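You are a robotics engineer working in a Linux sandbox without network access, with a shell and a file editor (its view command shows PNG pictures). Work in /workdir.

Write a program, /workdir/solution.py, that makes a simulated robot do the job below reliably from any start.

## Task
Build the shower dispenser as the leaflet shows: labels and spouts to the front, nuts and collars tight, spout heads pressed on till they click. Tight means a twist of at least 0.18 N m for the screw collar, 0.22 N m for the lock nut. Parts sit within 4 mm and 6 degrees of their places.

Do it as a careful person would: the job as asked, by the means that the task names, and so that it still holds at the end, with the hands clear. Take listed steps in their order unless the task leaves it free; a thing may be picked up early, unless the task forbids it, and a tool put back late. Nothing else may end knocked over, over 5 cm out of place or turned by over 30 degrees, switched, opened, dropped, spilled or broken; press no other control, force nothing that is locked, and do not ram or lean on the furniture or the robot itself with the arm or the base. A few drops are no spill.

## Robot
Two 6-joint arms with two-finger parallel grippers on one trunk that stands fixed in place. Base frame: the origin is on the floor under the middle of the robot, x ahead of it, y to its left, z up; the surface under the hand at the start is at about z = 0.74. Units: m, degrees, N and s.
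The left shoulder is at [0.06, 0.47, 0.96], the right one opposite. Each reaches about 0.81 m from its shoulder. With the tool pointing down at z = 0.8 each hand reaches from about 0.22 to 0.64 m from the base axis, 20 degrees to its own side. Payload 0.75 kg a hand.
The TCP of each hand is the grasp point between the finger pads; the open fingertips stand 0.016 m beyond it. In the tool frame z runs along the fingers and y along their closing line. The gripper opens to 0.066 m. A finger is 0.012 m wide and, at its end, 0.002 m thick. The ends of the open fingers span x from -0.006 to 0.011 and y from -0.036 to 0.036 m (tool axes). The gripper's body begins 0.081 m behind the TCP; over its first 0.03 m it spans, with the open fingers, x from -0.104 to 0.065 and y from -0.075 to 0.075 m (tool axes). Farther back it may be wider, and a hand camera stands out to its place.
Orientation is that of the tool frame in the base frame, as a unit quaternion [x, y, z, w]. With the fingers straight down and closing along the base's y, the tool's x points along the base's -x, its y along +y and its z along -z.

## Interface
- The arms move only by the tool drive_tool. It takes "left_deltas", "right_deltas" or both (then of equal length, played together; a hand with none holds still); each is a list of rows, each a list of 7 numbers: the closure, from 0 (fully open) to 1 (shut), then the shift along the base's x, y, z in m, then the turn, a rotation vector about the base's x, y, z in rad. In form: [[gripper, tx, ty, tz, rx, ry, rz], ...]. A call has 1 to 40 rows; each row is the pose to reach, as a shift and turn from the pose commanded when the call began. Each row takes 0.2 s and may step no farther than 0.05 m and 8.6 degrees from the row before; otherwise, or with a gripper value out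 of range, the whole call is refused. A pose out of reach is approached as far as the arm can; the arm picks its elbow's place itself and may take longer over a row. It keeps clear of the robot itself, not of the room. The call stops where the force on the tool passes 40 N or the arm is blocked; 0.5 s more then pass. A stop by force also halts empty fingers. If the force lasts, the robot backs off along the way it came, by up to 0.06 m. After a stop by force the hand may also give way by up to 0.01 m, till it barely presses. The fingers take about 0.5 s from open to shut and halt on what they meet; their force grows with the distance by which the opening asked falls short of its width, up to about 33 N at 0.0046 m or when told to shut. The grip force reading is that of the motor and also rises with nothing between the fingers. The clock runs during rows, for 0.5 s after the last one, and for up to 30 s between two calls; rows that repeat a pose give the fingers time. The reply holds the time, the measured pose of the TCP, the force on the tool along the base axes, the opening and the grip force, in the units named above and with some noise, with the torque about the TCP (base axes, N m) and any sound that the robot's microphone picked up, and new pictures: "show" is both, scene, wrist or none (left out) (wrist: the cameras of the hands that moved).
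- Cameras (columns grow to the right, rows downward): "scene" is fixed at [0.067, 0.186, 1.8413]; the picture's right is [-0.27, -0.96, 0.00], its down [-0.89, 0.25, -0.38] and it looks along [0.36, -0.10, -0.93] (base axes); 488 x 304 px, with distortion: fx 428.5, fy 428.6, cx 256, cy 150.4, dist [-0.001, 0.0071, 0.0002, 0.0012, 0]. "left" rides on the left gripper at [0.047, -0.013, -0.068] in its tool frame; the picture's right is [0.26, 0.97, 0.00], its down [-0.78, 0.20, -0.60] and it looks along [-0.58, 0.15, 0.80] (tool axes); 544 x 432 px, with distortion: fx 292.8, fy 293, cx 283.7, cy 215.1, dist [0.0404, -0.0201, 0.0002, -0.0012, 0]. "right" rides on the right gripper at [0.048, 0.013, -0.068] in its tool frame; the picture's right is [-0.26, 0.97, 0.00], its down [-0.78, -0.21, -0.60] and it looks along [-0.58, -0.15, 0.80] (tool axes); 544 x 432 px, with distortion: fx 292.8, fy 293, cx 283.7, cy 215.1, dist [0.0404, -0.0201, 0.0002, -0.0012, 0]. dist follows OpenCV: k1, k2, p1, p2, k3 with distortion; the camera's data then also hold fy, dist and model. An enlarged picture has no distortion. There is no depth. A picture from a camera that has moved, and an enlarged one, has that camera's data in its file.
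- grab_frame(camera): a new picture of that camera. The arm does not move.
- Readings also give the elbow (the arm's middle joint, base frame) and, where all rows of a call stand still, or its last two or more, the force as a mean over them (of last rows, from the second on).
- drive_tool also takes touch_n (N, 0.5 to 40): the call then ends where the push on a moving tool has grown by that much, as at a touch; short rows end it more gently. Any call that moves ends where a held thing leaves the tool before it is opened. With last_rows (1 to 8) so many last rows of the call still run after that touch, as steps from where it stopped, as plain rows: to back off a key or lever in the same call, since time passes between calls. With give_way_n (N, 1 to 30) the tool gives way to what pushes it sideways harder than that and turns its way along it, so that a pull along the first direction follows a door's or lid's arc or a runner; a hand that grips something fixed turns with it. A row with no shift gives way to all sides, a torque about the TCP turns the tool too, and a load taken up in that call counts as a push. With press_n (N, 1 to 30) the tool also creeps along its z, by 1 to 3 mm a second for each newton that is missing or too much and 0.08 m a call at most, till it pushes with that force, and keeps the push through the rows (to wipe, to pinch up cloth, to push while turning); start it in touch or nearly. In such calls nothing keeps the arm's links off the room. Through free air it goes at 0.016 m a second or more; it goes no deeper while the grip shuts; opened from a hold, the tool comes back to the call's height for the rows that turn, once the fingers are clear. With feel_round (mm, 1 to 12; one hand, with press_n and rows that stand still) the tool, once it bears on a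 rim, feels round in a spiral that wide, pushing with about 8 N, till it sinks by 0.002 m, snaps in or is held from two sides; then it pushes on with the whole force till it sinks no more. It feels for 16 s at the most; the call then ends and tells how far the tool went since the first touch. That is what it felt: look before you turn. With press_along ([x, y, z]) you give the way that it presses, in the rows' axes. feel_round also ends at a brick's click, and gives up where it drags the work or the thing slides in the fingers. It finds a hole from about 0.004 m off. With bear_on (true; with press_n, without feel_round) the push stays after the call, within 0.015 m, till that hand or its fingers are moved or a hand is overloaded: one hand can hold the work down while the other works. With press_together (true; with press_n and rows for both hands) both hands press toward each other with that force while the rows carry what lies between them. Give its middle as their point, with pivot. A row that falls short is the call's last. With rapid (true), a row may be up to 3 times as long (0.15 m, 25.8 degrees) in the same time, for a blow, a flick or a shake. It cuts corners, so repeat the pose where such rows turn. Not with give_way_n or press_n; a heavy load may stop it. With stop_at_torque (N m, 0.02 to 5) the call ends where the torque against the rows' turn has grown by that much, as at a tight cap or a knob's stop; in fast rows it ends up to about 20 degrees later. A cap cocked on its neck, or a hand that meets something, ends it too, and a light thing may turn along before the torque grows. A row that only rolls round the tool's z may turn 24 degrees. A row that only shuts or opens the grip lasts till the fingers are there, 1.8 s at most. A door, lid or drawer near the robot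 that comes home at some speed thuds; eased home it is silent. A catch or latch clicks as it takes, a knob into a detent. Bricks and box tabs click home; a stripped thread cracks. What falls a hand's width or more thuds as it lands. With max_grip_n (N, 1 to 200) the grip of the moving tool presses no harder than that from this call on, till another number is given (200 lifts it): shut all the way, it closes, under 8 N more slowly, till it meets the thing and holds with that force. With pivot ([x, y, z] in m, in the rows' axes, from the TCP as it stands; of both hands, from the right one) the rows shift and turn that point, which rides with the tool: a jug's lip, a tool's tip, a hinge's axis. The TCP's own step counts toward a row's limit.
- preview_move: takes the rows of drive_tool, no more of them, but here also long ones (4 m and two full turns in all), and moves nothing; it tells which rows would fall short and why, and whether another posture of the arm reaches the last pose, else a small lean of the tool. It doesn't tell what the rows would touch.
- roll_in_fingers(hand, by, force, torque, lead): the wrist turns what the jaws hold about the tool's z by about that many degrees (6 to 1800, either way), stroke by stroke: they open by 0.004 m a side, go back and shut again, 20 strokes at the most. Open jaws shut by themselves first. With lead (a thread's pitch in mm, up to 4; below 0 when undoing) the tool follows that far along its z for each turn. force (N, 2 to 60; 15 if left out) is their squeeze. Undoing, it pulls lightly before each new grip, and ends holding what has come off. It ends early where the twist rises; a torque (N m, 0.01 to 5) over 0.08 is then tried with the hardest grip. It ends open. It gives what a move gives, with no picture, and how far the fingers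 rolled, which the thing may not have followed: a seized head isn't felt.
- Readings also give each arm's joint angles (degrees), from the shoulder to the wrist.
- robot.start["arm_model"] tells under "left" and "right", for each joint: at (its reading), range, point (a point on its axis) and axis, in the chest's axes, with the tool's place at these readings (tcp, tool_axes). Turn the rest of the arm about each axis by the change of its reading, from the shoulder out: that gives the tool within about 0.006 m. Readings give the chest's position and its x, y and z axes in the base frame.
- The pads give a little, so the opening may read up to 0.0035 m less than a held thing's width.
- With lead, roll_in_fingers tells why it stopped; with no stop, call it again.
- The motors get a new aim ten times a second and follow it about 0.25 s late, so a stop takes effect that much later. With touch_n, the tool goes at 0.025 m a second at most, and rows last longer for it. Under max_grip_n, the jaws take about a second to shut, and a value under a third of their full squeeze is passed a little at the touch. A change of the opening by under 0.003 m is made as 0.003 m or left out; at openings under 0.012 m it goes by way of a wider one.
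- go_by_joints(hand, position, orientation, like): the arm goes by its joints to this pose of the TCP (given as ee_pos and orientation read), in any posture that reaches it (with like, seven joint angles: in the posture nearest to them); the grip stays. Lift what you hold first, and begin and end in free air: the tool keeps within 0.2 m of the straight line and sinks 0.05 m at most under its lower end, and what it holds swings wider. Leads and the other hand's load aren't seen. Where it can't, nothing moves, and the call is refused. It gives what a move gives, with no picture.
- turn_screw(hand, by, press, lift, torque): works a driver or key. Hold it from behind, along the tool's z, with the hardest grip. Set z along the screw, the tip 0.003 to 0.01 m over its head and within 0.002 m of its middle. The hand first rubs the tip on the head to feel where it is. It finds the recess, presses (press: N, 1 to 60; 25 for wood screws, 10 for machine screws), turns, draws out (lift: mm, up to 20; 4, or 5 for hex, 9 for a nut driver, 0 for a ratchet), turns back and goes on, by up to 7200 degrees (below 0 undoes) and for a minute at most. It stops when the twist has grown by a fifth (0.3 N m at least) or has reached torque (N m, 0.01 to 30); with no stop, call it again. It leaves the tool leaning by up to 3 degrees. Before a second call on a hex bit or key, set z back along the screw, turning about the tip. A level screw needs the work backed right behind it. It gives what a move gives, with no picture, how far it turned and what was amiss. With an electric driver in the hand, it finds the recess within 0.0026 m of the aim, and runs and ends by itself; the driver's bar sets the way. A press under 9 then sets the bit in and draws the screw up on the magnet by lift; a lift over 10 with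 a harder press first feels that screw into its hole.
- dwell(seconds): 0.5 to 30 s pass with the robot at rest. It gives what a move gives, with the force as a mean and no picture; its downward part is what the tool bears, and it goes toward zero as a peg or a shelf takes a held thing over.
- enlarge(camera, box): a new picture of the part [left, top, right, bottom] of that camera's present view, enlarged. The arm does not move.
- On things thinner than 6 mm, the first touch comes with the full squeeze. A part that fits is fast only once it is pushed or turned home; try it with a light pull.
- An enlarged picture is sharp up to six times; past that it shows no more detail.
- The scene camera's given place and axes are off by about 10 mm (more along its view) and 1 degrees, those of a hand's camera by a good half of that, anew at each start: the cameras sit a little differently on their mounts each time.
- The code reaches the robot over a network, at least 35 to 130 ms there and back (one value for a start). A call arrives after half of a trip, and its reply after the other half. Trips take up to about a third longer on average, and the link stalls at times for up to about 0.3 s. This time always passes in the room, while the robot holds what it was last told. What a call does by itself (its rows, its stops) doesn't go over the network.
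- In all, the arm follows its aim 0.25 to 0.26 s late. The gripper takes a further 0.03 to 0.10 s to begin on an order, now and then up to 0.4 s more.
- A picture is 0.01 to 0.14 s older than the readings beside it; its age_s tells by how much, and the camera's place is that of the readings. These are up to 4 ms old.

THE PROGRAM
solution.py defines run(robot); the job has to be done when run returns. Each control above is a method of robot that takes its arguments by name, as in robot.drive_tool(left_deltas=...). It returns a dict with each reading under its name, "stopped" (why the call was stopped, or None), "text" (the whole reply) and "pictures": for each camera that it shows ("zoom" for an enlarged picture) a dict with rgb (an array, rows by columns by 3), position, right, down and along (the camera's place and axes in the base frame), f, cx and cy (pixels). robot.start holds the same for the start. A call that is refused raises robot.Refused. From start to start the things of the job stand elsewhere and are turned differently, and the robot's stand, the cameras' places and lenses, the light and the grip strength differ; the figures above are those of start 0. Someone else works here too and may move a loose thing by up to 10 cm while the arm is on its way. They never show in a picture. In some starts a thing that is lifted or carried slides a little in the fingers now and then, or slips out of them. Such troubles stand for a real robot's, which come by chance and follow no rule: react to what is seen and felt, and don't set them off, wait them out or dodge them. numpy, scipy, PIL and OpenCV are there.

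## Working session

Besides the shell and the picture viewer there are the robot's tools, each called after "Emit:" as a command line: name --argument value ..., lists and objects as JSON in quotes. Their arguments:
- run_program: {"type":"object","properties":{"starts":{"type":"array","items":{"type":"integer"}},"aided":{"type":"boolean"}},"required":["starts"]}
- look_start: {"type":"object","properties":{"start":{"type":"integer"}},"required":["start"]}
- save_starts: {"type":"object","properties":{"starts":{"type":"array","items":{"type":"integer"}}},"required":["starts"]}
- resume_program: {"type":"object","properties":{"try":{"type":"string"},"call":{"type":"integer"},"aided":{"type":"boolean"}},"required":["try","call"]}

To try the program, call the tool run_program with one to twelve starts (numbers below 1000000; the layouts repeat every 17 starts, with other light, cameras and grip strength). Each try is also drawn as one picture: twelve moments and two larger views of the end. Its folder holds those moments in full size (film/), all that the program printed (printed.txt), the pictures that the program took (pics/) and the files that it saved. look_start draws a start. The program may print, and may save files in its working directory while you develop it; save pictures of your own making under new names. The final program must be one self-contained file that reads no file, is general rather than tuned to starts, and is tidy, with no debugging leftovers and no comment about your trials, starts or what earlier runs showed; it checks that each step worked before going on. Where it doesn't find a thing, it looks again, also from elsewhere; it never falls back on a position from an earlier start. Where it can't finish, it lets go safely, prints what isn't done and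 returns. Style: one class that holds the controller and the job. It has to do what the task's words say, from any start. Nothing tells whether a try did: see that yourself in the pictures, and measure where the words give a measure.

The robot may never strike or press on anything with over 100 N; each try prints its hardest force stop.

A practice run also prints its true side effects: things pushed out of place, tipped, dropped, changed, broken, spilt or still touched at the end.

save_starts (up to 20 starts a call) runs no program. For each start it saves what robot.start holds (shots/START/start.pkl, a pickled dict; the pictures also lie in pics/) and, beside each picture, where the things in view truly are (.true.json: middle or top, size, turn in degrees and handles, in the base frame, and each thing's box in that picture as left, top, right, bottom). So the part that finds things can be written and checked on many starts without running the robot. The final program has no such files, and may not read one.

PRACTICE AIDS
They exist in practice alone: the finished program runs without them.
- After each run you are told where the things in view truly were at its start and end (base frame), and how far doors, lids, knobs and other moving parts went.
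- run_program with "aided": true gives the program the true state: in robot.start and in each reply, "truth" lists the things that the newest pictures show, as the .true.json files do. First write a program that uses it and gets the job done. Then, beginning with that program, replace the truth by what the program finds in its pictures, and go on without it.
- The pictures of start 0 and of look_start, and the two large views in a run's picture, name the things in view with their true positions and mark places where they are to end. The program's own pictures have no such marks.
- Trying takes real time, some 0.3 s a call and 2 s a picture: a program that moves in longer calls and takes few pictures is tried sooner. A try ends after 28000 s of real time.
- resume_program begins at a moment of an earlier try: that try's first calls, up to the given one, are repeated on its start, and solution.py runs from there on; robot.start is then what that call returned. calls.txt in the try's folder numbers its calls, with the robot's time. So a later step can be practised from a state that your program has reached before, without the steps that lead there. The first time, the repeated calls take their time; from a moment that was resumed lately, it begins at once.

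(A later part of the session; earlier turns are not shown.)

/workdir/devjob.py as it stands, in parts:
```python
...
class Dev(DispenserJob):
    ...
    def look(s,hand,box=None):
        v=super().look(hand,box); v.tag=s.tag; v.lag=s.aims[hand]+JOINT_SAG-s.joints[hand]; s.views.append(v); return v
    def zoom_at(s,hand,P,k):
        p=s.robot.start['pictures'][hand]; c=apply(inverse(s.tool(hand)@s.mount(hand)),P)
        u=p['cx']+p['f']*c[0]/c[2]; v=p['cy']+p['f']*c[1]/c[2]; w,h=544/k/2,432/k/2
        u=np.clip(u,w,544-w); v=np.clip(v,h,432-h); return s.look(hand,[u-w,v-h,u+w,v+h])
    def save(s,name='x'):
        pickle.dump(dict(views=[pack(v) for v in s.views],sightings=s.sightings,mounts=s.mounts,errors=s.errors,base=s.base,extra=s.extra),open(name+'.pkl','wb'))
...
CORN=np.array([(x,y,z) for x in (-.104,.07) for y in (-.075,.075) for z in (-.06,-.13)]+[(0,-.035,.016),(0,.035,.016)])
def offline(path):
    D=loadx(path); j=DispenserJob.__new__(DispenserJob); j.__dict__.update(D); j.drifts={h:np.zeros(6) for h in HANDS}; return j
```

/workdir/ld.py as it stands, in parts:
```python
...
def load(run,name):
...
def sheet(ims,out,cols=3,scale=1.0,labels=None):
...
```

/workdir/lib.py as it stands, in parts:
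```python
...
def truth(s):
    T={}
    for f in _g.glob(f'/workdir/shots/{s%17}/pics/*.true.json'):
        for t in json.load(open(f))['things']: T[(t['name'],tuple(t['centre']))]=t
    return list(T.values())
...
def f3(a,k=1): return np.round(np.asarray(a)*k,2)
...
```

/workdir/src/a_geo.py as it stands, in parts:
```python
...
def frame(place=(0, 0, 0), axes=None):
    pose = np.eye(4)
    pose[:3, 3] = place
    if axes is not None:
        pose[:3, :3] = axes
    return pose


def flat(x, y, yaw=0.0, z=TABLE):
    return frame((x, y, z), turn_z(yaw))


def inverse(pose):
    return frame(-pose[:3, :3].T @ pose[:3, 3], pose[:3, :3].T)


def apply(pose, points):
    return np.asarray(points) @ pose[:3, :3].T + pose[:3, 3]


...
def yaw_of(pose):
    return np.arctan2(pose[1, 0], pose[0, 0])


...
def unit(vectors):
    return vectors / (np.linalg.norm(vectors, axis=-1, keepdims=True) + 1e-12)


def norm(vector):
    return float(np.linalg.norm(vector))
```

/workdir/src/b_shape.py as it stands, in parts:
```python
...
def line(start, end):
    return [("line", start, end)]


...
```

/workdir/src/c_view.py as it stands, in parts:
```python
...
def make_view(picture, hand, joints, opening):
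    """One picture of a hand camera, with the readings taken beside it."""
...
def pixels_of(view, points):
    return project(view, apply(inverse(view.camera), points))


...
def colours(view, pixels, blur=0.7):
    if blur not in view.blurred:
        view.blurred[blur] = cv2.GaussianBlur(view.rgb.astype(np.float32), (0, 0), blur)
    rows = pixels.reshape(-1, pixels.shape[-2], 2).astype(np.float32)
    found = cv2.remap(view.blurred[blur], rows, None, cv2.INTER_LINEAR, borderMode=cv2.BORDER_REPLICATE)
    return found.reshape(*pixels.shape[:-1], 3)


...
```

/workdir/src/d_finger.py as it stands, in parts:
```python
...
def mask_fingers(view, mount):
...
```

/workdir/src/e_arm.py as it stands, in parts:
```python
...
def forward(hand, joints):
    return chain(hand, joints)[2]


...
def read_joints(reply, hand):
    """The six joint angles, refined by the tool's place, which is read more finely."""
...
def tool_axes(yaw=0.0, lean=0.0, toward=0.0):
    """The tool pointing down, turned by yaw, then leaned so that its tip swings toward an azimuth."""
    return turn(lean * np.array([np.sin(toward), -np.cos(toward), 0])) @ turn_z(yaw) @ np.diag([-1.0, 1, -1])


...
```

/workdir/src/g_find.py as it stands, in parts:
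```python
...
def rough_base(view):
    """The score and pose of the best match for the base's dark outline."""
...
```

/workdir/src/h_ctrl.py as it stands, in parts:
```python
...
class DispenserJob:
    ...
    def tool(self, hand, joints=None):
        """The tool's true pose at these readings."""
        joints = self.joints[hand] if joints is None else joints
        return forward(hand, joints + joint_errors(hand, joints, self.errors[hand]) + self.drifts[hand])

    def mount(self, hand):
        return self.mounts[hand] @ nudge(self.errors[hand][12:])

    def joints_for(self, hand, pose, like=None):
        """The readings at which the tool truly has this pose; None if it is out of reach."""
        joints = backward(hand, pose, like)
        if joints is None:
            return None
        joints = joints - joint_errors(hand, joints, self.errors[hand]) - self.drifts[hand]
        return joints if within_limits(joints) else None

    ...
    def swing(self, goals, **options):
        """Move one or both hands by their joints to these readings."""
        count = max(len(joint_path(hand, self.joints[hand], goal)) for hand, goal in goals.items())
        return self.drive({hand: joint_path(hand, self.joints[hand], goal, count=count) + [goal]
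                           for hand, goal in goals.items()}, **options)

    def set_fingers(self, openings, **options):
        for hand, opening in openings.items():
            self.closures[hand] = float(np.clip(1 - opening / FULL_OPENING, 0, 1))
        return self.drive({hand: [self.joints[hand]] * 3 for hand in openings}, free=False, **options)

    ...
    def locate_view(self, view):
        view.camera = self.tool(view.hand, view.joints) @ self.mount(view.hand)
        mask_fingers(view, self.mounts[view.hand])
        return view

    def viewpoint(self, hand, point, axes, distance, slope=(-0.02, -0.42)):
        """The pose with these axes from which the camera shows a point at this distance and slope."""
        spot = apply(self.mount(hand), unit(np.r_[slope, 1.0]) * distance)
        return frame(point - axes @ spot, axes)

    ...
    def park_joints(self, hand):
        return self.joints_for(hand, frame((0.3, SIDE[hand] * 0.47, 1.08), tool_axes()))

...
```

```bash
cd /workdir; cat src/h_ctrl.py lib.py devjob.py solution.py
```

```text
# ---------------------------------------------------------------- the controller and the job

class DispenserJob:
    """Drives the two arms, keeps track of where things are, and builds the dispenser."""

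    def __init__(self, robot):
        self.robot = robot
        self.reply, self.joints = None, {}
        self.note(robot.start)
        self.aims = {hand: self.joints[hand] - JOINT_SAG for hand in HANDS}
        self.closures = {hand: 0.0 for hand in HANDS}
        self.errors = {hand: np.zeros(len(ERROR_SPREAD)) for hand in HANDS}
        self.drifts = {hand: np.zeros(6) for hand in HANDS}
        self.mounts = {}
        for hand in HANDS:
            picture = robot.start["pictures"][hand]
            camera = frame(picture["position"], np.c_[picture["right"], picture["down"], picture["along"]])
            self.mounts[hand] = inverse(forward(hand, self.joints[hand])) @ camera
        self.base = None
        self.sightings = []

    # ------------------------------------------------------------ where the hands are

    def note(self, reply):
        if "left_ee_pos" in reply:
            self.reply = reply
            self.joints = {hand: read_joints(reply, hand) for hand in HANDS}
        return reply

    def tool(self, hand, joints=None):
        """The tool's true pose at these readings."""
        joints = self.joints[hand] if joints is None else joints
        return forward(hand, joints + joint_errors(hand, joints, self.errors[hand]) + self.drifts[hand])

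    def mount(self, hand):
        return self.mounts[hand] @ nudge(self.errors[hand][12:])

    def joints_for(self, hand, pose, like=None):
        """The readings at which the tool truly has this pose; None if it is out of reach."""
        joints = backward(hand, pose, like)
        if joints is None:
            return None
        joints = joints - joint_errors(hand, joints, self.errors[hand]) - self.drifts[hand]
        return joints if within_limits(joints) else None

    # ------------------------------------------------------------ moving

    def rows_for(self, hand, path):
        """Rows that lead the joints along a path, each aim ahead of its joint by the friction's play."""
        origin, last = forward(hand, self.aims[hand]), self.joints[hand]
        aim, rows = self.aims[hand], []
        for joints in path:
            moved = abs(joints - last) > 0.04 * DEG
            aim = np.where(moved, joints - JOINT_SAG + np.sign(joints - last) * JOINT_PLAY, aim)
            last = np.where(moved, joints, last)
            pose = forward(hand, aim)
            step = np.r_[self.closures[hand], pose[:3, 3] - origin[:3, 3], rotvec(pose @ inverse(origin))]
            rows.append(step.tolist())
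        return rows, aim

    def drive(self, paths, free=True, **options):
        """Follow paths of joint readings; free says that the hands end up touching nothing."""
        length = max(len(path) for path in paths.values())
        for first in range(0, length, 20):
            planned = {hand: self.rows_for(hand, [path[min(index, len(path) - 1)]
                                                  for index in range(first, min(first + 20, length))])
                       for hand, path in paths.items()}
            reply = self.note(self.robot.drive_tool(**{hand + "_deltas": planned[hand][0] for hand in paths}, **options))
            for hand, (_, aim) in planned.items():
                rest = self.joints[hand] - JOINT_SAG
                play = 0 if reply["stopped"] else JOINT_PLAY + 0.15 * DEG if free else np.pi
                self.aims[hand] = np.clip(aim, rest - play, rest + play)
            if reply["stopped"]:
                break
        return reply

    def swing(self, goals, **options):
        """Move one or both hands by their joints to these readings."""
        count = max(len(joint_path(hand, self.joints[hand], goal)) for hand, goal in goals.items())
        return self.drive({hand: joint_path(hand, self.joints[hand], goal, count=count) + [goal]
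                           for hand, goal in goals.items()}, **options)

    def set_fingers(self, openings, **options):
        for hand, opening in openings.items():
            self.closures[hand] = float(np.clip(1 - opening / FULL_OPENING, 0, 1))
        return self.drive({hand: [self.joints[hand]] * 3 for hand in openings}, free=False, **options)

    # ------------------------------------------------------------ looking

    def look(self, hand, box=None):
        """A picture from this hand's camera, or an enlarged part of it."""
        if box is None:
            picture = self.note(self.robot.grab_frame(camera=hand))["pictures"][hand]
        else:
            picture = self.robot.enlarge(camera=hand, box=[int(side) for side in box])["pictures"]["zoom"]
        return self.locate_view(make_view(picture, hand, self.joints[hand], self.reply[hand + "_gripper_width"]))

    def locate_view(self, view):
        view.camera = self.tool(view.hand, view.joints) @ self.mount(view.hand)
        mask_fingers(view, self.mounts[view.hand])
        return view

    def viewpoint(self, hand, point, axes, distance, slope=(-0.02, -0.42)):
        """The pose with these axes from which the camera shows a point at this distance and slope."""
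        spot = apply(self.mount(hand), unit(np.r_[slope, 1.0]) * distance)
        return frame(point - axes @ spot, axes)

    # ------------------------------------------------------------ calibration

    def sight_base(self, view, spread, guess=None):
        """Fit the base in a picture; a good fit is kept for the calibration."""
        guess = self.base if guess is None else guess
        eye = view.camera[:3, 3]
        fit = fit_edges([(view, lambda values: visible_edges(BASE, guess @ nudge(values), eye),
                          lambda values: inverse(view.camera) @ guess @ nudge(values))], spread, 200)
        if fit.share < 0.45 or fit.count < 250:
            return None
        seen = inverse(view.camera) @ guess @ nudge(fit.values)
        covariance = 30 * np.linalg.inv(fit.information) + np.diag(np.r_[[0.2 * MM] * 3, [0.05 * DEG] * 3] ** 2)
        pose = view.camera @ seen
        slopes = np.kron(np.eye(2), pose[:3, :3].T) @ jacobian(view.hand, view.joints, pose[:3, 3])
        covariance += slopes @ slopes.T * (0.1 * DEG) ** 2
        self.sightings.append(SimpleNamespace(hand=view.hand, joints=view.joints, seen=seen,
                                              weights=np.linalg.cholesky(np.linalg.inv(covariance)).T))
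        return pose

    def calibrate(self):
        """Find the base's place and the arms' errors that explain all sightings of the base."""
        size = len(ERROR_SPREAD)
        prior = np.r_[np.zeros(3), np.tile(ERROR_SPREAD ** -2.0, 2)]
        self.drifts = {hand: np.zeros(6) for hand in HANDS}
        for _ in range(6):
            information = np.diag(prior + 1e-6)
            push = -prior * np.r_[np.zeros(3), self.errors["left"], self.errors["right"]]
            for sighting in self.sightings:
                hand, joints = sighting.hand, sighting.joints
                pose = self.tool(hand, joints) @ self.mount(hand) @ sighting.seen
                local = np.kron(np.eye(2), pose[:3, :3].T)
                by_joint = local @ jacobian(hand, joints + self.errors[hand][:6], pose[:3, 3])
                slopes = np.zeros((6, len(prior)))
                slopes[:, :3] = -local[:, [0, 1, 5]]
                first = 3 + size * HANDS.index(hand)
                slopes[:, first:first + size] = np.c_[by_joint, by_joint * weight_torques(hand, joints),
                                                      carry_over(inverse(sighting.seen))]
                slopes, miss = sighting.weights @ slopes, sighting.weights @ gap(pose, self.base)
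                trust = (1 + miss @ miss / 25) ** -0.5
                information += trust * slopes.T @ slopes
                push += trust * miss @ slopes
            step = np.linalg.solve(information, push)
            self.base = flat(*(self.base[:2, 3] + step[:2]), yaw_of(self.base) + step[2])
            for hand, change in zip(HANDS, step[3:].reshape(2, size)):
                self.errors[hand] = self.errors[hand] + change

    def find_mounts(self):
        """Find where the cameras truly sit on the grippers."""
        self.swing({hand: self.joints_for(hand, frame((0.5, SIDE[hand] * 0.5, 1.08), tool_axes())) for hand in HANDS})
        views = []
        for opening in (0.034, 0.05, FULL_OPENING):
            self.set_fingers({hand: opening for hand in HANDS})
            views += [self.look(hand) for hand in HANDS]
        for hand in HANDS:
            self.mounts[hand], _ = find_mount([view for view in views if view.hand == hand], self.mounts[hand])

    def park_joints(self, hand):
        return self.joints_for(hand, frame((0.3, SIDE[hand] * 0.47, 1.08), tool_axes()))

    def first_sight(self, hand):
        """Look for the base from above the table's middle until a picture shows it well."""
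        side = SIDE[hand]
        wide = np.r_[8 * MM, 8 * MM, 12 * MM, 2.5 * DEG, 2.5 * DEG, 2 * DEG]
        spots = [(0.45, 0.0), (0.45, 0.1 * side), (0.5, -0.08 * side), (0.4, 0.2 * side), (0.55, 0.1 * side)]
        if self.base is not None:
            spots.insert(0, apply(self.base, (-0.035, 0, 0))[:2])
        for _ in range(8):
            spot = np.r_[spots.pop(0), TABLE]
            spots.append(spot[:2] + (0.02, 0.03 * side))
            poses = [self.viewpoint(hand, spot, tool_axes(-side * 12 * DEG, lean * DEG, -side * 60 * DEG), 0.38)
                     for lean in range(0, 60, 5)]
            goals = [self.joints_for(hand, pose) for pose in poses]
            self.swing({hand: next(goal for goal in goals if goal is not None and goal[2] > 30 * DEG)})
            view = self.look(hand)
            score, guess = rough_base(view)
            if score < 0.5:
                continue
            pose = self.sight_base(view, wide, guess) if score > 1.0 else None
            if pose is not None:
                self.base = flat(*pose[:2, 3], yaw_of(pose)) if self.base is None else self.base
                self.calibrate()
                return
            spots.insert(0, apply(guess, (-0.035, 0, 0))[:2])
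        raise RuntimeError("the dispenser's base was not found")
import glob as _g,pickle,json,os,sys,time
for _f in sorted(_g.glob('/workdir/src/*.py')): exec(compile(open(_f).read(),_f,'exec'))
sys.path.insert(0,'/workdir')
from scipy.optimize import least_squares
from ld import gam,sheet
np.set_printoptions(linewidth=200,suppress=True)
def draw(v,pts,scale=1.5,g=0.6,col=(255,0,0),im=None):
    if im is None: im=cv2.resize(gam(v.rgb,g),None,fx=scale,fy=scale,interpolation=cv2.INTER_CUBIC)
    for u in pts:
        if abs(u).max()<5000: cv2.circle(im,tuple(np.round(((u+.5)*scale-.5)*16).astype(int)),14,col,-1,cv2.LINE_AA,4)
    return im
def truth(s):
    T={}
    for f in _g.glob(f'/workdir/shots/{s%17}/pics/*.true.json'):
        for t in json.load(open(f))['things']: T[(t['name'],tuple(t['centre']))]=t
    return list(T.values())
def pack(v):
    d=dict(vars(v)); d['rgb']=cv2.imencode('.png',v.rgb)[1]; d['blurred']={}; d['free']=None; return d
def unpack(d):
    v=SimpleNamespace(**d); v.rgb=cv2.imdecode(d['rgb'],1); v.free=np.ones(v.rgb.shape[:2],np.uint8); v.blurred={}; return v
def f3(a,k=1): return np.round(np.asarray(a)*k,2)
def six(g): return np.round(np.asarray(g)*np.r_[[1e3]*3,[1/DEG]*3],2)
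def freefit(views,build,place,G,gsig,n_pose,psig,iters=6,reach0=6,groups=None,spacing=4,ps=None,wid0=2.5,others=None):
    """joint fit of named geometry G (build(ns)->pieces) and per-group pose values; place(v,p)->model in camera"""
    global steps_along
    keep_steps=steps_along
    steps_along=lambda l,sp:(np.arange(max(2,round(round(l+.137,-1)/sp)))+.5)/max(2,round(round(l+.137,-1)/sp))
    groups=groups or list(range(len(views))); ng=max(groups)+1
    g0=np.array(list(G.values()),float); g=g0.copy(); ps=np.zeros((ng,n_pose)) if ps is None else ps.copy(); k=len(g)
    gs=np.array([gsig.get(n,gsig['*']) for n in G]); mk=lambda g:sample_shape(build(SimpleNamespace(**dict(zip(G,g)))),spacing)
    for it in range(iters):
        wid=max(0.7,wid0*0.7**it)
        H=np.zeros((k+ng*n_pose,)*2); b=np.zeros(len(H)); S=mk(g); Sd=[mk(g+1e-3*e) for e in np.eye(k)]; sh=[]
        for v,gi in zip(views,groups):
            M=place(v,ps[gi]); eye=inverse(M)[:3,3]
            pts,ways=shape_edges(S,eye); px=project(v,apply(M,pts))
            keep=shows(v,px)&~hidden_by(S,pts,eye)
            if keep.sum()<3: sh.append(0); continue
            runs=(project(v,apply(M,pts+ways/2))-project(v,apply(M,pts-ways/2)))[keep]; n=unit(runs[:,::-1]*(1,-1)); px=px[keep]
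            J=np.zeros((len(px),k+n_pose))
            for a in range(k):
                q=shape_edges(Sd[a],eye)[0]
                if len(q)==len(pts): J[:,a]=((project(v,apply(M,q[keep]))-px)*n).sum(1)/1e-3
            for a in range(n_pose):
                J[:,k+a]=((project(v,apply(place(v,ps[gi]+1e-5*np.eye(n_pose)[a]),pts[keep]))-px)*n).sum(1)/1e-5
            off,st=edge_peaks(v,px,runs,n,int(max(reach0,3*wid))); v.blurred={}
            vote=st/(1+(off/wid)**2)**2; bi=vote.argmax(1); vote=vote[np.arange(len(bi)),bi]; off=off[np.arange(len(bi)),bi]
            ix=np.r_[np.arange(k),k+gi*n_pose+np.arange(n_pose)]; w=vote/max(1,wid**2)
            H[np.ix_(ix,ix)]+=(J.T*w)@J; b[ix]+=(w*off)@J; sh.append(vote.mean())
        pr=1/np.r_[gs,np.tile(psig,ng)]**2
        d=np.linalg.solve(H+np.diag(pr),b-pr*np.r_[g-g0,ps.ravel()])
        g+=d[:k]; ps+=d[k:].reshape(ng,n_pose)
    sd=np.sqrt(np.diag(np.linalg.inv(H+np.diag(pr))))[:k]; S=mk(g); steps_along=keep_steps
    print('share',np.round(sh,2) if len(sh)<20 else np.mean(sh)); print(', '.join(f'{n}={a:.2f}'+('?' if s>.3 else '') for n,a,s in zip(G,g,sd)))
    return dict(zip(G,g)),ps,S
exec(open('/workdir/lib.py').read())
class Dev(DispenserJob):
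    def __init__(s,robot):
        sys.stdout=open('log.txt','w',buffering=1); s.views=[]; s.t0=time.time(); s.tag=''; s.extra={}
        super().__init__(robot)
    def look(s,hand,box=None):
        v=super().look(hand,box); v.tag=s.tag; v.lag=s.aims[hand]+JOINT_SAG-s.joints[hand]; s.views.append(v); return v
    def zoom_at(s,hand,P,k):
        p=s.robot.start['pictures'][hand]; c=apply(inverse(s.tool(hand)@s.mount(hand)),P)
        u=p['cx']+p['f']*c[0]/c[2]; v=p['cy']+p['f']*c[1]/c[2]; w,h=544/k/2,432/k/2
        u=np.clip(u,w,544-w); v=np.clip(v,h,432-h); return s.look(hand,[u-w,v-h,u+w,v+h])
    def save(s,name='x'):
        pickle.dump(dict(views=[pack(v) for v in s.views],sightings=s.sightings,mounts=s.mounts,errors=s.errors,base=s.base,extra=s.extra),open(name+'.pkl','wb'))
def loadx(path):
    D=pickle.load(open(_g.glob(path+'/x.pkl')[0],'rb')); D['views']=[unpack(d) for d in D['views']]; return D
def which(robot):
    p=robot.start['left_ee_pos']+robot.start['right_ee_pos'] if isinstance(robot.start['left_ee_pos'],list) else np.r_[robot.start['left_ee_pos'],robot.start['right_ee_pos']]
    P=[pickle.load(open(f'/workdir/shots/{s}/start.pkl','rb')) for s in range(17)]
    return int(np.argmin([norm(np.r_[q['left_ee_pos'],q['right_ee_pos']]-p) for q in P]))
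CORN=np.array([(x,y,z) for x in (-.104,.07) for y in (-.075,.075) for z in (-.06,-.13)]+[(0,-.035,.016),(0,.035,.016)])
def offline(path):
    D=loadx(path); j=DispenserJob.__new__(DispenserJob); j.__dict__.update(D); j.drifts={h:np.zeros(6) for h in HANDS}; return j
exec(open('/workdir/devjob.py').read())
def run(robot):
    j=Dev(robot); st=which(robot); rng=np.random.default_rng(st)
    try:
        j.find_mounts()
        def good(h,M):
            q=j.joints_for(h,M); c=apply(M,CORN)
            return q if q is not None and q[2]>26*DEG and c[:,2].min()>.92 and c[:,0].max()<j.base[0,3]+.13 and c[:,0].min()>.15 and M[2,3]<1.12 else None
        def go(h,q):
            P=joint_path(h,j.joints[h],q)
            if min(apply(j.tool(h,p),CORN)[:,2].min() for p in P)<.91: j.swing({h:j.joints_for(h,frame((.33,SIDE[h]*.2,1.05),tool_axes()))})
            j.swing({h:q},show='none')
        for h in HANDS:
            j.first_sight(h); print(h,'base',f3(j.base[:3,3],1e3),f3(j.errors[h][:6]/DEG))
            for k in range(18):
                for t in range(2000):
                    P=apply(j.base,(-.03,rng.uniform(-.05,.1)*SIDE[h],.02)); d=P-shoulder_of(h); az=np.arctan2(d[1],d[0])
                    M=j.viewpoint(h,P,tool_axes(az+rng.uniform(-110,110)*DEG,rng.uniform(0,50)*DEG,az+rng.uniform(-50,50)*DEG),rng.uniform(.2,.36))
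                    q=good(h,M)
                    if q is not None: break
                go(h,q); v=j.look(h); B=j.base.copy()
                p=j.sight_base(v,np.r_[[4*MM]*3,[1*DEG]*3])
                print(h,f3(q/DEG),None if p is None else six(gap(B,p)),round(time.time()-j.t0,1))
                if p is not None and (k<5 or k%4==1): j.calibrate()
            print(h,'base',f3(j.base[:3,3],1e3),f3(j.errors[h]/ERROR_SPREAD))
            if st==0:
                T=truth(0); seen=set()
                for t in T+[dict(name='lock nut',centre=[.215,-.235,.749],size=[.05,.05,.02])]:
                    P=np.array(t['centre']); n=t['name']
                    if (P[1]>0)!=(h=='left') or n in seen or 'yoke' in n or n.startswith(('cond','body wash flask','shampoo sign')): continue
                    seen.add(n); j.tag=n; d=P-shoulder_of(h); az=np.arctan2(d[1],d[0])
                    for el,a0 in ((80,0),(35,0),(35,70),(35,-70)):
                        best=None
                        for t_ in range(1500):
                            M=j.viewpoint(h,P,tool_axes(az+rng.uniform(-130,130)*DEG,rng.uniform(0,60)*DEG,rng.uniform(-180,180)*DEG),rng.uniform(.2,.45))
                            q=good(h,M)
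                            if q is None: continue
                            r=P-(M@j.mount(h))[:3,3]; w=np.array([np.cos(a0*DEG)*np.cos(el*DEG),np.sin(a0*DEG)*np.cos(el*DEG),-np.sin(el*DEG)])
                            c=norm(unit(r)-w)+norm(r)
                            if best is None or c<best[0]: best=(c,q,norm(r))
                        go(h,best[1]); j.set_fingers({h:FULL_OPENING}); j.zoom_at(h,P,float(np.clip(best[2]*432/293/(max(t['size'])*1.25+.02),1,6)))
                j.tag=''
            go(h,j.park_joints(h))
    finally: j.save()
```

```bash
cd /workdir; cat m12.py; cat ld.py; cat shots/0/pics/000_scene.true.json | head -c 2500; echo; ls runs runs/008_start0
```

```text
exec(open('/workdir/devjob.py').read())
j=offline('runs/008_start0'); j.mounts,j.errors,j.base,S=pickle.load(open('cal0.pkl','rb'))
Z=[j.locate_view(v) for v in j.views if v.tag]
def flask(d):
    c=d.h-d.c; P=ring(d.nr,131)+ring(d.ni,131)+flank(d.nr,d.z+2,131)+rod(d.nr,0,131)+ring(d.nr,d.z+1)
    P+=box(-d.h,d.h,-c,c,0,d.z-2)+box(-c,c,-d.h,d.h,0,d.z-2)+rect(-d.b,d.b,-d.b,d.b,1,4)+rect(-d.t,d.t,-d.t,d.t,d.z-1,4)
    for a in (-c,c):
        for b in (-c,c): P+=flank(d.c,3,d.z-4,a,b)+rod(d.c,0,d.z-2,a,b)
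    for y in (-d.ly,d.ly): P+=line((-d.h,y,d.l0),(-d.h,y,d.l1))
    for z in (d.l0,d.l1): P+=line((-d.h,-d.ly,z),(-d.h,d.ly,z))
    return P
def sign(d):
    P=rect(-d.t,d.t,-d.w,d.w,d.z,0)+box(-d.t,d.t,-d.w,d.w,0,d.z)+rect(-d.st,d.st,-d.sw,d.sw,d.rz)
    for a in (-d.t,d.t):
        for b in (-d.w,d.w): P+=line((a,b,d.rz),(a,b,d.z))
    for a in (-d.rw,d.rw): P+=line((a,-60,d.rz),(a,60,d.rz))+line((a,-60,0),(a,60,0))
    return P+box(-d.rw,d.rw,-100,100,0,d.rz)
def pan(d):
    return rect(-d.a,d.a,-d.b,d.b,d.z,4)+rect(-d.ai,d.ai,-d.bi,d.bi,d.z,3)+rect(-d.a,d.a,-d.b,d.b,.5,4)+rect(-d.ai,d.ai,-d.bi,d.bi,d.f,3)+box(-d.a,-d.ai,-d.b,d.b,0,d.z)+box(d.ai,d.a,-d.b,d.b,0,d.z)+box(-d.a,d.a,d.bi,d.b,0,d.z)+box(-d.a,d.a,-d.bi,-d.b,0,d.z)+box(-d.a,d.a,-d.b,d.b,0,d.f)
def grid(d):
    P=rect(-d.a,d.a,-d.b,d.b,d.z)+box(-d.a,d.a,-d.b,d.b,0,d.z)+rect(-d.t,d.t,-d.w,d.w,d.tz)+box(-d.t,d.t,-d.w,d.w,0,d.tz)+rect(-d.a,d.a,-d.b,d.b,0)
    for x in (d.x1,d.x2,d.x3):
        for s in (-1,1): P+=line((s*x,-d.b,d.z),(s*x,d.b,d.z))
    for k in range(-5,6):
        for s in (-1,1): P+=line((-d.x3,k*d.p+s*d.u,d.z),(d.x3,k*d.p+s*d.u,d.z))
    return P
def pump(d):
    P=drum(d.r1,d.z2,160)+drum(d.r2,d.z3,d.z2)+drum(d.r3,d.z4,d.z3)+flank(d.r4,d.z5,d.z4-4)+flank(d.r5,12,70)
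    P+=rect(-d.a,d.a,-d.b,d.c,d.z4)+box(-d.a,d.a,-d.b,d.c,d.z4-d.t,d.z4)+rect(-d.a,d.a,-d.b,d.c,d.z4-d.t)+rect(-d.a2,d.a2,-d.b,d.c,d.f)
    return P
def collar(d): return ring(d.r,d.z)+ring(d.h,d.z)+flank(d.R,1,d.z-2)+ring(d.R,.3)+rod(d.R,0,d.z-1)
def head(d):
    return ring(d.r,d.z)+rod(d.r,d.z-2,d.z)+ring(d.s,.3)+flank(d.s,0,9)+rod(d.s,0,d.z)+line((-14,d.w,d.z1),(-d.l,d.w,d.z2))+line((-14,-d.w,d.z1),(-d.l,-d.w,d.z2))+line((-d.l,-d.w+1,d.z2),(-d.l,d.w-1,d.z2))+line((-14,d.w,d.z1-d.t),(-d.l,d.w,d.z2-d.t))+line((-14,-d.w,d.z1-d.t),(-d.l,-d.w,d.z2-d.t))+box(-d.l,0,-d.w,d.w,d.z2-d.t,d.z2)
hp=flat(.311,-.209,-37*DEG)@frame((.0165,0,0))
n0=on_level(Z[28],[543-138/.88,431-66/.88],.758)
JOBS=[(0,flask,dict(h=24,c=4,nr=12,ni=9.5,z=104,b=23,t=23,ly=19,l0=55,l1=95),flat(.588,.272,-14*DEG),2),
(4,sign,dict(t=2.3,w=20.3,z=37.7,st=3.2,sw=22,rz=16,rw=14),flat(.492,.304,-2*DEG),1),
(8,pan,dict(a=23,b=100,z=18,ai=20.5,bi=97.5,f=2),flat(.34,.317,-2*DEG),3),
(12,grid,dict(a=17.5,b=94,z=10,t=2,w=18,tz=28,x1=14.5,x2=9.5,x3=6.5,p=15.4,u=1.5),flat(.226,.327,13*DEG),2),
(16,pump,dict(r1=4,z2=143,r2=6.5,z3=130,r3=13,z4=128,r4=8,z5=108,r5=2,a=22,b=150,c=30,t=3,a2=25,f=3),flat(.506,-.152,4*DEG),1.5),
(20,collar,dict(r=16.3,h=7.3,z=18.5,R=17),flat(.391,-.139),1),
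(24,head,dict(r=13.5,z=19,s=11.5,w=5,l=46.5,z1=19,z2=19,t=6),hp,1),
(28,collar,dict(r=14.5,h=3.5,z=18,R=15),flat(*n0[:2]),1)]
ims=[]
for i,b,G,P0,sp in JOBS:
    if len(sys.argv)>1 and str(i) not in sys.argv[1:]: continue
    V=Z[i:i+4]; S=sample_shape(b(SimpleNamespace(**G)),sp)
    f=fit_edges([(v,lambda p,v=v:visible_edges(S,P0@nudge(p),v.camera[:3,3]),lambda p,v=v:inverse(v.camera)@P0@nudge(p)) for v in V],[.003,.003,.0007,.001,.001,.02],200); P=P0@nudge(f.values); print(b.__name__,six(f.values),round(f.share,2))
    g,ps,S=freefit(V,b,lambda v,p:inverse(v.camera)@P@nudge(p),G,{'*':3},6,np.r_[[.001]*3,[.25*DEG]*3],iters=12,spacing=sp,wid0=12)
    for v,p in zip(V,ps):
        pts,_=visible_edges(S,P@nudge(p),v.camera[:3,3]); ims.append(draw(v,pixels_of(v,apply(P@nudge(p),pts)),.88,.7)[::-1,::-1])
sheet(ims[:16],'v/a.png',cols=4)
if len(ims)>16: sheet(ims[16:],'v/b.png',cols=4)
import pickle,glob,numpy as np,cv2
from PIL import Image, ImageDraw
def load(run,name):
    L=pickle.load(open(glob.glob(f'/workdir/runs/{run:03d}_*/{name}.pkl')[0],'rb'))
    P=[]
    for tag,r in L:
        if tag=='start':
            for c in ('left','right'): P.append((tag,c,r['pictures'][c],r))
        else:
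            for c,p in (r.get('pictures') or {}).items():
                P.append((tag,tag.split(':')[1] if c=='zoom' else c,p,r))
    return L,P
def gam(im,g=0.6):
    return (255*(im/255.)**g).astype(np.uint8)
def sheet(ims,out,cols=3,scale=1.0,labels=None):
    ims=[Image.fromarray(i) for i in ims]
    ims=[i.resize((int(i.width*scale),int(i.height*scale)),Image.BICUBIC) for i in ims]
    w=max(i.width for i in ims);h=max(i.height for i in ims)
    M=Image.new('RGB',(w*cols,h*((len(ims)+cols-1)//cols)))
    for k,i in enumerate(ims):
        M.paste(i,((k%cols)*w,(k//cols)*h))
        if labels is not None: ImageDraw.Draw(M).text(((k%cols)*w+3,(k//cols)*h+3),str(labels[k]),fill=(255,255,0))
    M.save(out)
def undist(p):
    if 'dist' not in p: return p['rgb']
    K=np.array([[p['f'],0,p['cx']],[0,p['fy'],p['cy']],[0,0,1]])
    m=cv2.initUndistortRectifyMap(K,np.array(p['dist'],float),None,K,p['rgb'].shape[1::-1],cv2.CV_32FC1)
    return cv2.remap(p['rgb'],*m,cv2.INTER_CUBIC,borderMode=cv2.BORDER_REPLICATE)
{"time_s": 0.0, "things": [{"name": "shampoo flask", "centre": [0.588, 0.272, 0.805], "size": [0.048, 0.048, 0.131], "yaw": -104.0, "tilt": 0, "foot_top_z": [0.74, 0.871], "box": [155, 103, 180, 137]}, {"name": "shampoo sign", "centre": [0.489, 0.234, 0.761], "size": [0.041, 0.005, 0.034], "yaw": -92.0, "tilt": 0, "foot_top_z": [0.744, 0.778], "box": [183, 151, 199, 159]}, {"name": "pump insert", "centre": [0.506, -0.152, 0.824], "size": [0.026, 0.026, 0.152], "yaw": -86.0, "tilt": 0, "foot_top_z": [0.748, 0.9], "box": [326, 89, 340, 117]}, {"name": "conditioner flask", "centre": [0.513, 0.137, 0.805], "size": [0.048, 0.048, 0.131], "yaw": -35.0, "tilt": 0, "foot_top_z": [0.74, 0.871], "box": [211, 117, 235, 145]}, {"name": "conditioner sign", "centre": [0.495, 0.374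, 0.761], "size": [0.041, 0.005, 0.034], "yaw": -92.0, "tilt": 0, "foot_top_z": [0.744, 0.778], "box": [129, 162, 147, 171]}, {"name": "pump insert", "centre": [0.51, -0.212, 0.824], "size": [0.026, 0.026, 0.152], "yaw": -86.0, "tilt": 0, "foot_top_z": [0.748, 0.9], "box": [346, 82, 362, 111]}, {"name": "body wash flask", "centre": [0.433, 0.513, 0.805], "size": [0.048, 0.048, 0.131], "yaw": -67.0, "tilt": 0, "foot_top_z": [0.74, 0.871], "box": [64, 182, 102, 216]}, {"name": "body wash sign", "centre": [0.492, 0.304, 0.761], "size": [0.041, 0.005, 0.034], "yaw": -92.0, "tilt": 0, "foot_top_z": [0.744, 0.778], "box": [156, 156, 173, 165]}, {"name": "pump insert", "centre": [0.514, -0.271, 0.824], "size": [0.026, 0.026, 0.152], "yaw": -86.0, "tilt": 0, "foot_top_z": [0.748, 0.9], "box": [373, 75, 383, 84]}, {"name": "locking yoke", "centre": [0.251, 0.011, 0.754], "size": [0.296, 0.048, 0.004], "yaw": -93.0, "tilt": 0, "foot_top_z": [0.752, 0.756], "box": [239, 199, 358, 243]}, {"name": "drip pan", "centre": [0.34, 0.317, 0.749], "size": [0.2, 0.046, 0.018], "yaw": -92.0, "tilt": 0, "foot_top_z": [0.74, 0.758], "box": [131, 204, 213, 234]}, {"name": "drip grid", "centre": [0.226, 0.327, 0.754], "size": [0.188, 0.035, 0.028], "yaw": -77.0, "tilt": 0, "foot_top_z": [0.74, 0.768], "box": [139, 240, 216, 291]}, {"name": "screw collar", "centre": [0.391, -0.139, 0.749], "size": [0.034, 0.034, 0.018], "yaw": -87.0, "tilt": 0, "foot_top_z": [0.74, 0.759], "box": [330, 149, 343, 162]}, {"name": "spout head", "centre": [0.311, -0.209, 0.751], "size": [0.027, 0.06, 0.021], "yaw": -127.0, "tilt": 0, "foot_top_z": [0.74, 0.761], "box": [368, 165, 379, 187]}, {"name": "screw collar", "centre": [0.4, -0.295, 0
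runs:
002_start0
003_start0
004_start0
005_start0
005_start1
005_start2
005_start3
005_start5
005_start6
006_start0
006_start1
006_start2
006_start3
006_start4
006_start5
006_start6
006_start7
006_start8
007_start0
008_start0
008_start3
008_start4

runs/008_start0:
calls.txt
film
film.png
log.txt
pics
printed.txt
solution.py
x.pkl
```

View /workdir/start0/pics/000_scene.png

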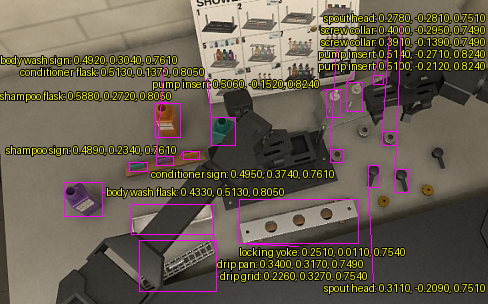

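```bash
cd /workdir; cat > t10.py <<'E'
exec(open('/workdir/devjob.py').read())
ims=[]; B={}
for s in range(17):
    st=pickle.load(open(f'shots/{s}/start.pkl','rb')); best=(0,None)
    for c in ('left','right','scene'):
        p=st['pictures'][c]; v=make_view(p,c,None,.066); v.camera=frame(p['position'],np.c_[p['right'],p['down'],p['along']])
        if c!='scene':
            mask_fingers(v,inverse(forward(c,read_joints(st,c)))@v.camera)
        r=rough_base(v)
        if r[1] is not None and r[0]>best[0]: best=r
    T=truth(s); yk=[t for t in T if 'yoke' in t['name']]
    print(s,round(best[0],2),f3(best[1][:2,3]),round(yaw_of(best[1])/DEG),[(t['centre'][:2],t['yaw']+90) for t in yk])
    im=np.full((260,420,3),255,np.uint8); k=300; px=lambda x,y:(int(210-y*k),int(260-x*k))
    for sy in (-.47,.47): cv2.circle(im,px(.06,sy),int(.585*k),(200,200,200),1)
    P=apply(best[1],np.array([(-.112,-.152,0),(.038,-.152,0),(.038,.152,0),(-.112,.152,0)])); cv2.polylines(im,[np.array([px(*p[:2]) for p in P])],True,(0,0,0))
    for t in T:
        n=t['name']; col=(255,128,0) if 'shampoo' in n else (0,150,150) if 'cond' in n else (150,0,200) if 'body' in n else (200,180,0) if 'nut' in n else (255,0,0) if 'pump' in n else (0,0,255) if 'collar' in n else (0,0,0) if 'head' in n else (130,130,130)
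        a,b=t['size'][:2]; P=apply(flat(*t['centre'][:2],t['yaw']*DEG),np.array([(-a,-b,0),(a,-b,0),(a,b,0),(-a,b,0)])/2); cv2.fillPoly(im,[np.array([px(*p[:2]) for p in P])],col)
    cv2.putText(im,str(s),(5,20),0,.6,(0,0,0)); cv2.rectangle(im,(0,0),(419,259),(0,0,0)); ims.append(im)
sheet(ims,'v/a.png',cols=4)
E
python t10.py
```

```text
0 1.29 [0.46 0.03] 0 [([0.251, 0.011], -3.0)]
1 1.07 [ 0.46 -0.14] 0 [([0.292, -0.118], 2.0)]
2 1.27 [0.45 0.01] 0 [([0.261, 0.012], 5.0)]
3 1.08 [ 0.53 -0.08] 3 [([0.331, -0.107], -3.0)]
4 0.96 [0.43 0.12] 6 [([0.236, 0.156], -8.0)]
5 1.33 [ 0.48 -0.02] 0 [([0.32, 0.003], -4.0)]
6 1.47 [0.42 0.09] 0 [([0.242, 0.02], -6.0)]
7 1.14 [ 0.47 -0.03] 3 [([0.292, -0.023], -15.0)]
8 1.42 [ 0.46 -0.11] 0 [([0.274, -0.096], -2.0)]
9 1.48 [0.54 0.02] 0 [([0.318, 0.067], -4.0)]
10 0.95 [ 0.43 -0.07] 3 [([0.24, -0.105], -3.0)]
11 1.46 [0.44 0.03] 0 [([0.25, 0.079], 8.0)]
12 1.0 [0.5  0.04] 0 [([0.384, 0.053], 0.0)]
13 1.14 [0.44 0.03] 0 [([0.221, -0.02], 5.0)]
14 1.32 [ 0.44 -0.05] 0 [([0.251, -0.073], 2.0)]
15 1.12 [0.49 0.02] 0 [([0.274, 0.031], 5.0)]
16 1.47 [ 0.49 -0.01] 0 [([0.296, -0.037], -10.0)]
```

View /workdir/v/a.png

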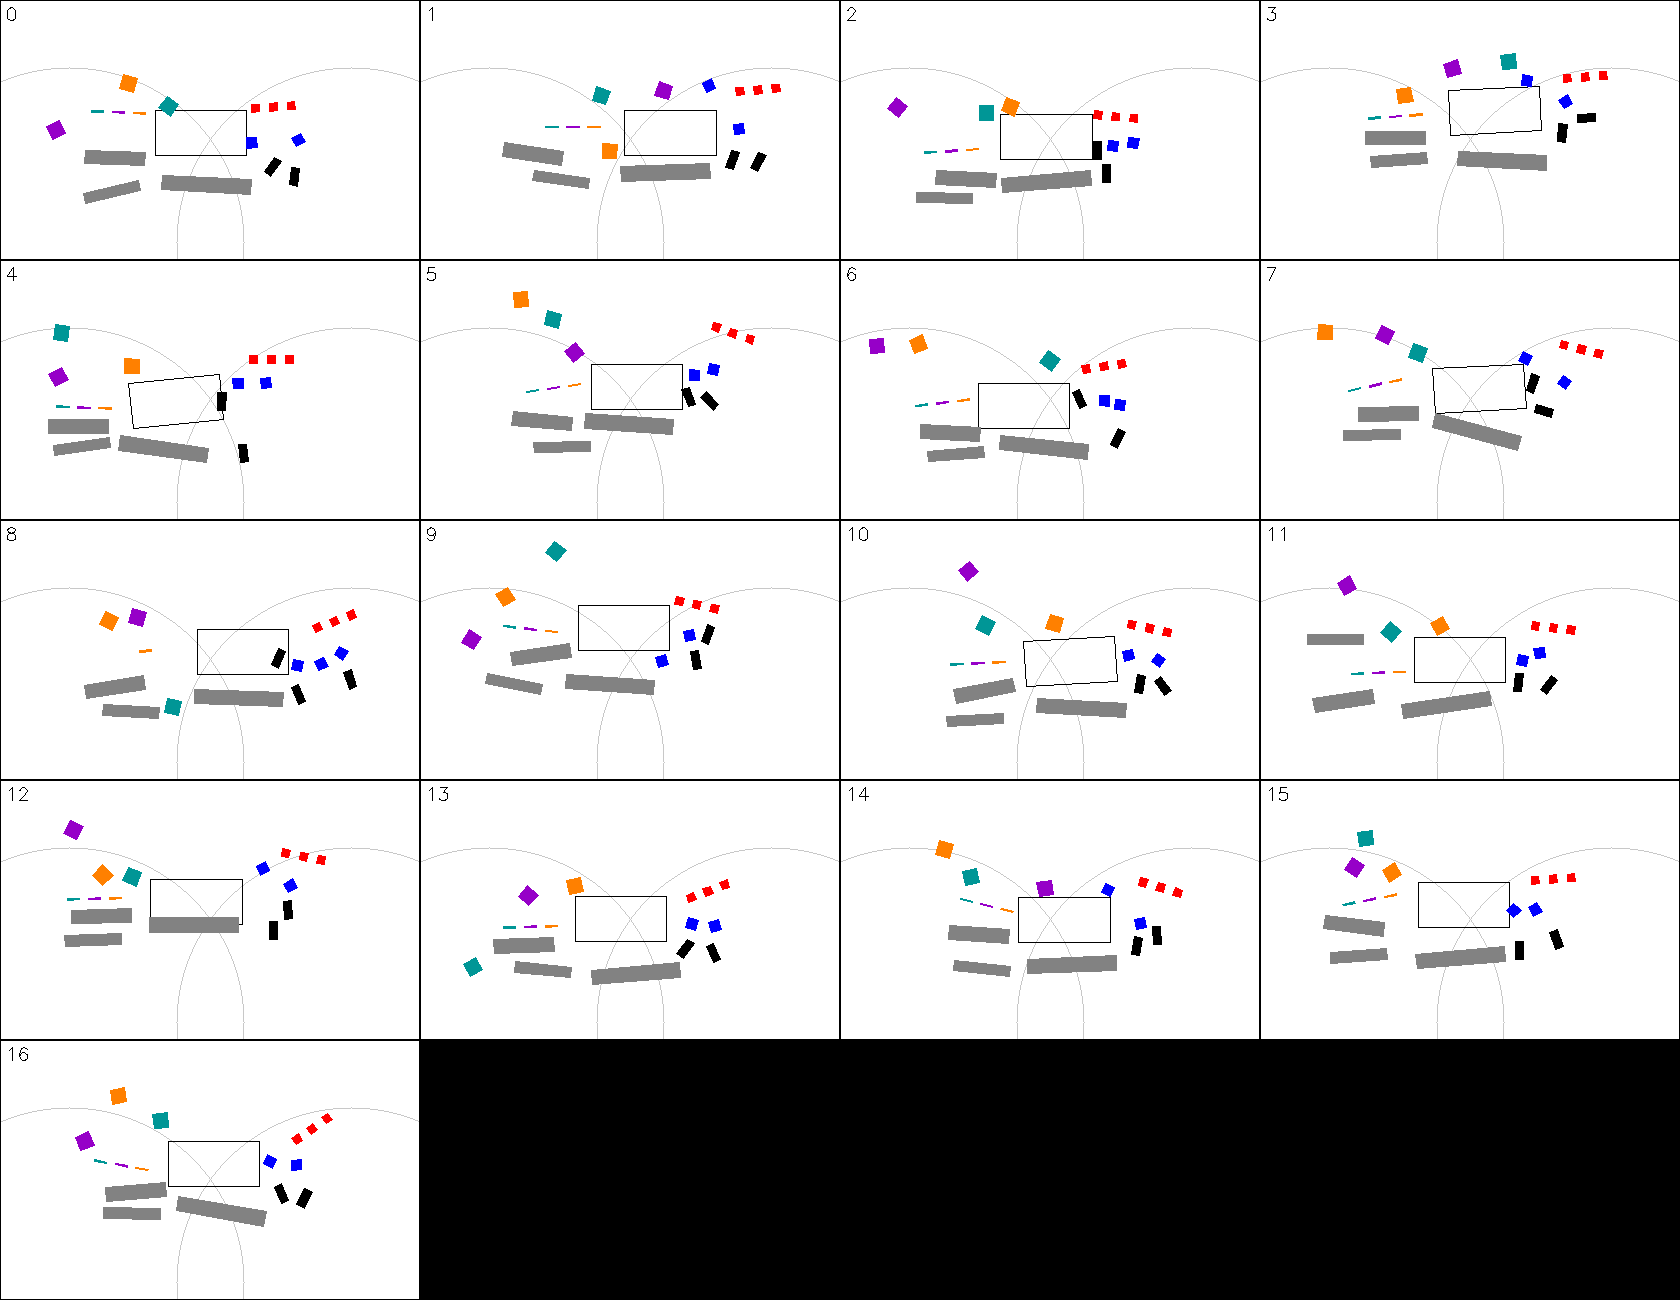

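```bash
cd /workdir; python - <<'E'
import pickle
s=pickle.load(open('shots/0/start.pkl','rb'))
print({k:[j['range'] for j in v['joints']] if 'joints' in v else list(v) for k,v in s['arm_model'].items()})
E
sed -i 's#^for _f in sorted.*#_src="\\n\\n".join(open(_f).read() for _f in sorted(_g.glob("/workdir/src/*.py"))); import linecache as _lc; _lc.cache["SRC"]=(len(_src),None,_src.splitlines(True),"SRC"); exec(compile(_src,"SRC","exec"))#' lib.py; head -3 lib.py
cat > solution.py <<'E'
exec(open('/workdir/devjob.py').read())
def run(robot):
    j=Dev(robot)
    j.mounts,j.errors,j.base,j.sightings=pickle.load(open('/workdir/cal0.pkl','rb'))
    try:
        j.swing({h:j.park_joints(h) for h in HANDS})
        rng=np.random.default_rng(0)
        def see(P,want,d):
            best=None
            for t in range(20000):
                M=j.viewpoint('left',P,tool_axes(rng.uniform(-180,180)*DEG,rng.uniform(0,80)*DEG,rng.uniform(-180,180)*DEG),d)
                q=j.joints_for('left',M)
                if q is None or q[2]<30*DEG or apply(M,CORN)[:,2].min()<.92 or apply(M,CORN)[:,0].min()<.2: continue
                c=norm(unit(P-(M@j.mount('left'))[:3,3])-want)
                if best is None or c<best[0]: best=(c,q)
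            print(best[0]); j.swing({'left':best[1]})
        P=np.array([.42,-.2,1.08]); see(P,np.array([0,-1,0]),.42)
        for yaw,lean,tow in ((0,0,0),(90,0,0),(-90,0,0),(0,88,90)):
            R=tool_axes(yaw*DEG,lean*DEG,tow*DEG); M=frame(P+R[:,2]*.075,R); q=j.joints_for('right',M); print(None if q is None else f3(q/DEG))
            if q is None: continue
            j.swing({'right':q}); j.set_fingers({'right':FULL_OPENING}); j.zoom_at('left',P,2.2); j.extra[len(j.views)-1]=j.tool('right')
        j.swing({'right':j.park_joints('right')})
        for P,w in (((.17,.1,.78),(-.3,-.7,-.6)),((.17,0,.78),(-.8,-.3,-.5)),((.7,.03,.82),(.2,-.8,-.5))):
            see(np.array(P),unit(np.array(w)),.42); j.look('left')
    finally: j.save()
E
```

```text
{'left': ['at', 'range', 'point', 'axis', 'slides', 'tcp', 'tool_axes'], 'right': ['at', 'range', 'point', 'axis', 'slides', 'tcp', 'tool_axes']}
import glob as _g,pickle,json,os,sys,time
_src="\n\n".join(open(_f).read() for _f in sorted(_g.glob("/workdir/src/*.py"))); import linecache as _lc; _lc.cache["SRC"]=(len(_src),None,_src.splitlines(True),"SRC"); exec(compile(_src,"SRC","exec"))
sys.path.insert(0,'/workdir')
```

Emit:
run_program --starts '[0]'

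```text
start 0: the program ran to its end; ended at 64 s after 25 calls; force stops 0; side effects: none; picture: runs/009_start0/film.png
truly, at the start (base frame, m): shampoo flask middle [0.588, 0.272, 0.805], turned -104.0 degrees; shampoo sign middle [0.489, 0.234, 0.761], turned -92.0 degrees; pump insert middle [0.506, -0.152, 0.824], turned -86.0 degrees; conditioner flask middle [0.513, 0.137, 0.805], turned -35.0 degrees; conditioner sign middle [0.495, 0.374, 0.761], turned -92.0 degrees; pump insert middle [0.51, -0.212, 0.824], turned -86.0 degrees; body wash flask middle [0.433, 0.513, 0.805], turned -67.0 degrees; body wash sign middle [0.492, 0.304, 0.761], turned -92.0 degrees; pump insert middle [0.514, -0.271, 0.824], turned -86.0 degrees; locking yoke middle [0.251, 0.011, 0.754], turned -93.0 degrees; drip pan middle [0.34, 0.317, 0.749], turned -92.0 degrees; drip grid middle [0.226, 0.327, 0.754], turned -77.0 degrees; screw collar middle [0.391, -0.139, 0.749], turned -87.0 degrees; spout head middle [0.311, -0.209, 0.751], turned -127.0 degrees; screw collar middle [0.4, -0.295, 0.749], turned -59.0 degrees; spout head middle [0.278, -0.281, 0.751], turned -98.0 degrees
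truly, at the end (base frame, m): shampoo flask middle [0.588, 0.272, 0.805], turned -104.0 degrees; shampoo sign middle [0.489, 0.234, 0.761], turned -92.0 degrees; pump insert middle [0.506, -0.152, 0.824], turned -86.0 degrees; conditioner flask middle [0.513, 0.137, 0.805], turned -35.0 degrees; conditioner sign middle [0.495, 0.374, 0.761], turned -92.0 degrees; pump insert middle [0.51, -0.212, 0.824], turned -86.0 degrees; body wash flask middle [0.433, 0.513, 0.805], turned -67.0 degrees; body wash sign middle [0.492, 0.304, 0.761], turned -92.0 degrees; pump insert middle [0.514, -0.271, 0.824], turned -86.0 degrees; locking yoke middle [0.251, 0.011, 0.754], turned -93.0 degrees; drip pan middle [0.34, 0.317, 0.749], turned -92.0 degrees; drip grid middle [0.226, 0.327, 0.754], turned -77.0 degrees; screw collar middle [0.391, -0.139, 0.749], turned -87.0 degrees; spout head middle [0.311, -0.209, 0.751], turned -127.0 degrees; screw collar middle [0.4, -0.295, 0.749], turned -59.0 degrees; spout head middle [0.278, -0.281, 0.751], turned -98.0 degrees
```

```bash
cd /workdir; cat runs/009_start0/log.txt; python -c "
import pickle;print(pickle.load(open('shots/0/start.pkl','rb'))['arm_model']['left']['range'])"; cat > m13.py <<'E'
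exec(open('/workdir/devjob.py').read())
j=offline('runs/009_start0'); ims=[]
for i,T in j.extra.items():
    v=j.locate_view(j.views[i]); eye=apply(inverse(T),v.camera[:3,3]); ax=int(np.argmax(abs(eye-(0,0,-.075)))); print(i,f3(eye,1e3))
    a,b=[k for k in range(3) if k!=ax]; ra=np.arange(-130,130,.6); rb=np.arange(-230,30,.6) if b==2 else ra
    G=np.zeros((len(rb),len(ra),3)); G[...,a]=ra[None]; G[...,b]=rb[:,None]; G[...,ax]=-80 if ax==2 else 0
    im=gam(np.clip(colours(v,pixels_of(v,apply(T,G*MM)),.3),0,255),.5).copy()
    for t in range(-220,130,20):
        p=int((t-ra[0])/.6); cv2.line(im,(p,0),(p,6),(255,0,0)); 
        if t%40==0: cv2.putText(im,str(t),(p-12,16),0,.33,(255,0,0))
        q=int((t-rb[0])/.6); cv2.line(im,(0,q),(6,q),(255,0,0)); cv2.putText(im,str(t),(8,q+4),0,.33,(255,0,0))
        for u in range(-120,130,20): cv2.circle(im,(int((u-ra[0])/.6),q),1,(0,255,0),-1)
    cv2.putText(im,'xyz'[a]+' across, '+'xyz'[b]+' down',(280,425),0,.4,(255,0,0)); ims.append(im)
sheet(ims,'v/a.png',cols=4)
sheet([gam(v.rgb)[::-1,::-1] for v in j.views[-3:]],'v/b.png',cols=3)
E
python m13.py
```

```text
0.01317235009794384
[37.92 18.22 76.   -2.17 83.29 36.26]
[ 37.92  18.22  76.    -2.21  83.29 -53.74]
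[ 37.92  18.22  76.    -2.17  83.28 126.26]
[ 23.04  13.82 106.86  97.49  67.48 -32.5 ]
0.0028031139916714284
0.01774979927055917
0.010474584039500787
[[-175.0, 175.0], [-104.0, 70.0], [0.0, 0.0], [2.0, 178.0], [-175.0, 175.0], [-105.0, 126.0], [-175.0, 175.0]]
0 [ -6.4  417.45 -86.71]
1 [-418.92    0.11  -68.58]
2 [420.33   2.49 -81.33]
3 [  1.24  18.87 342.  ]
```

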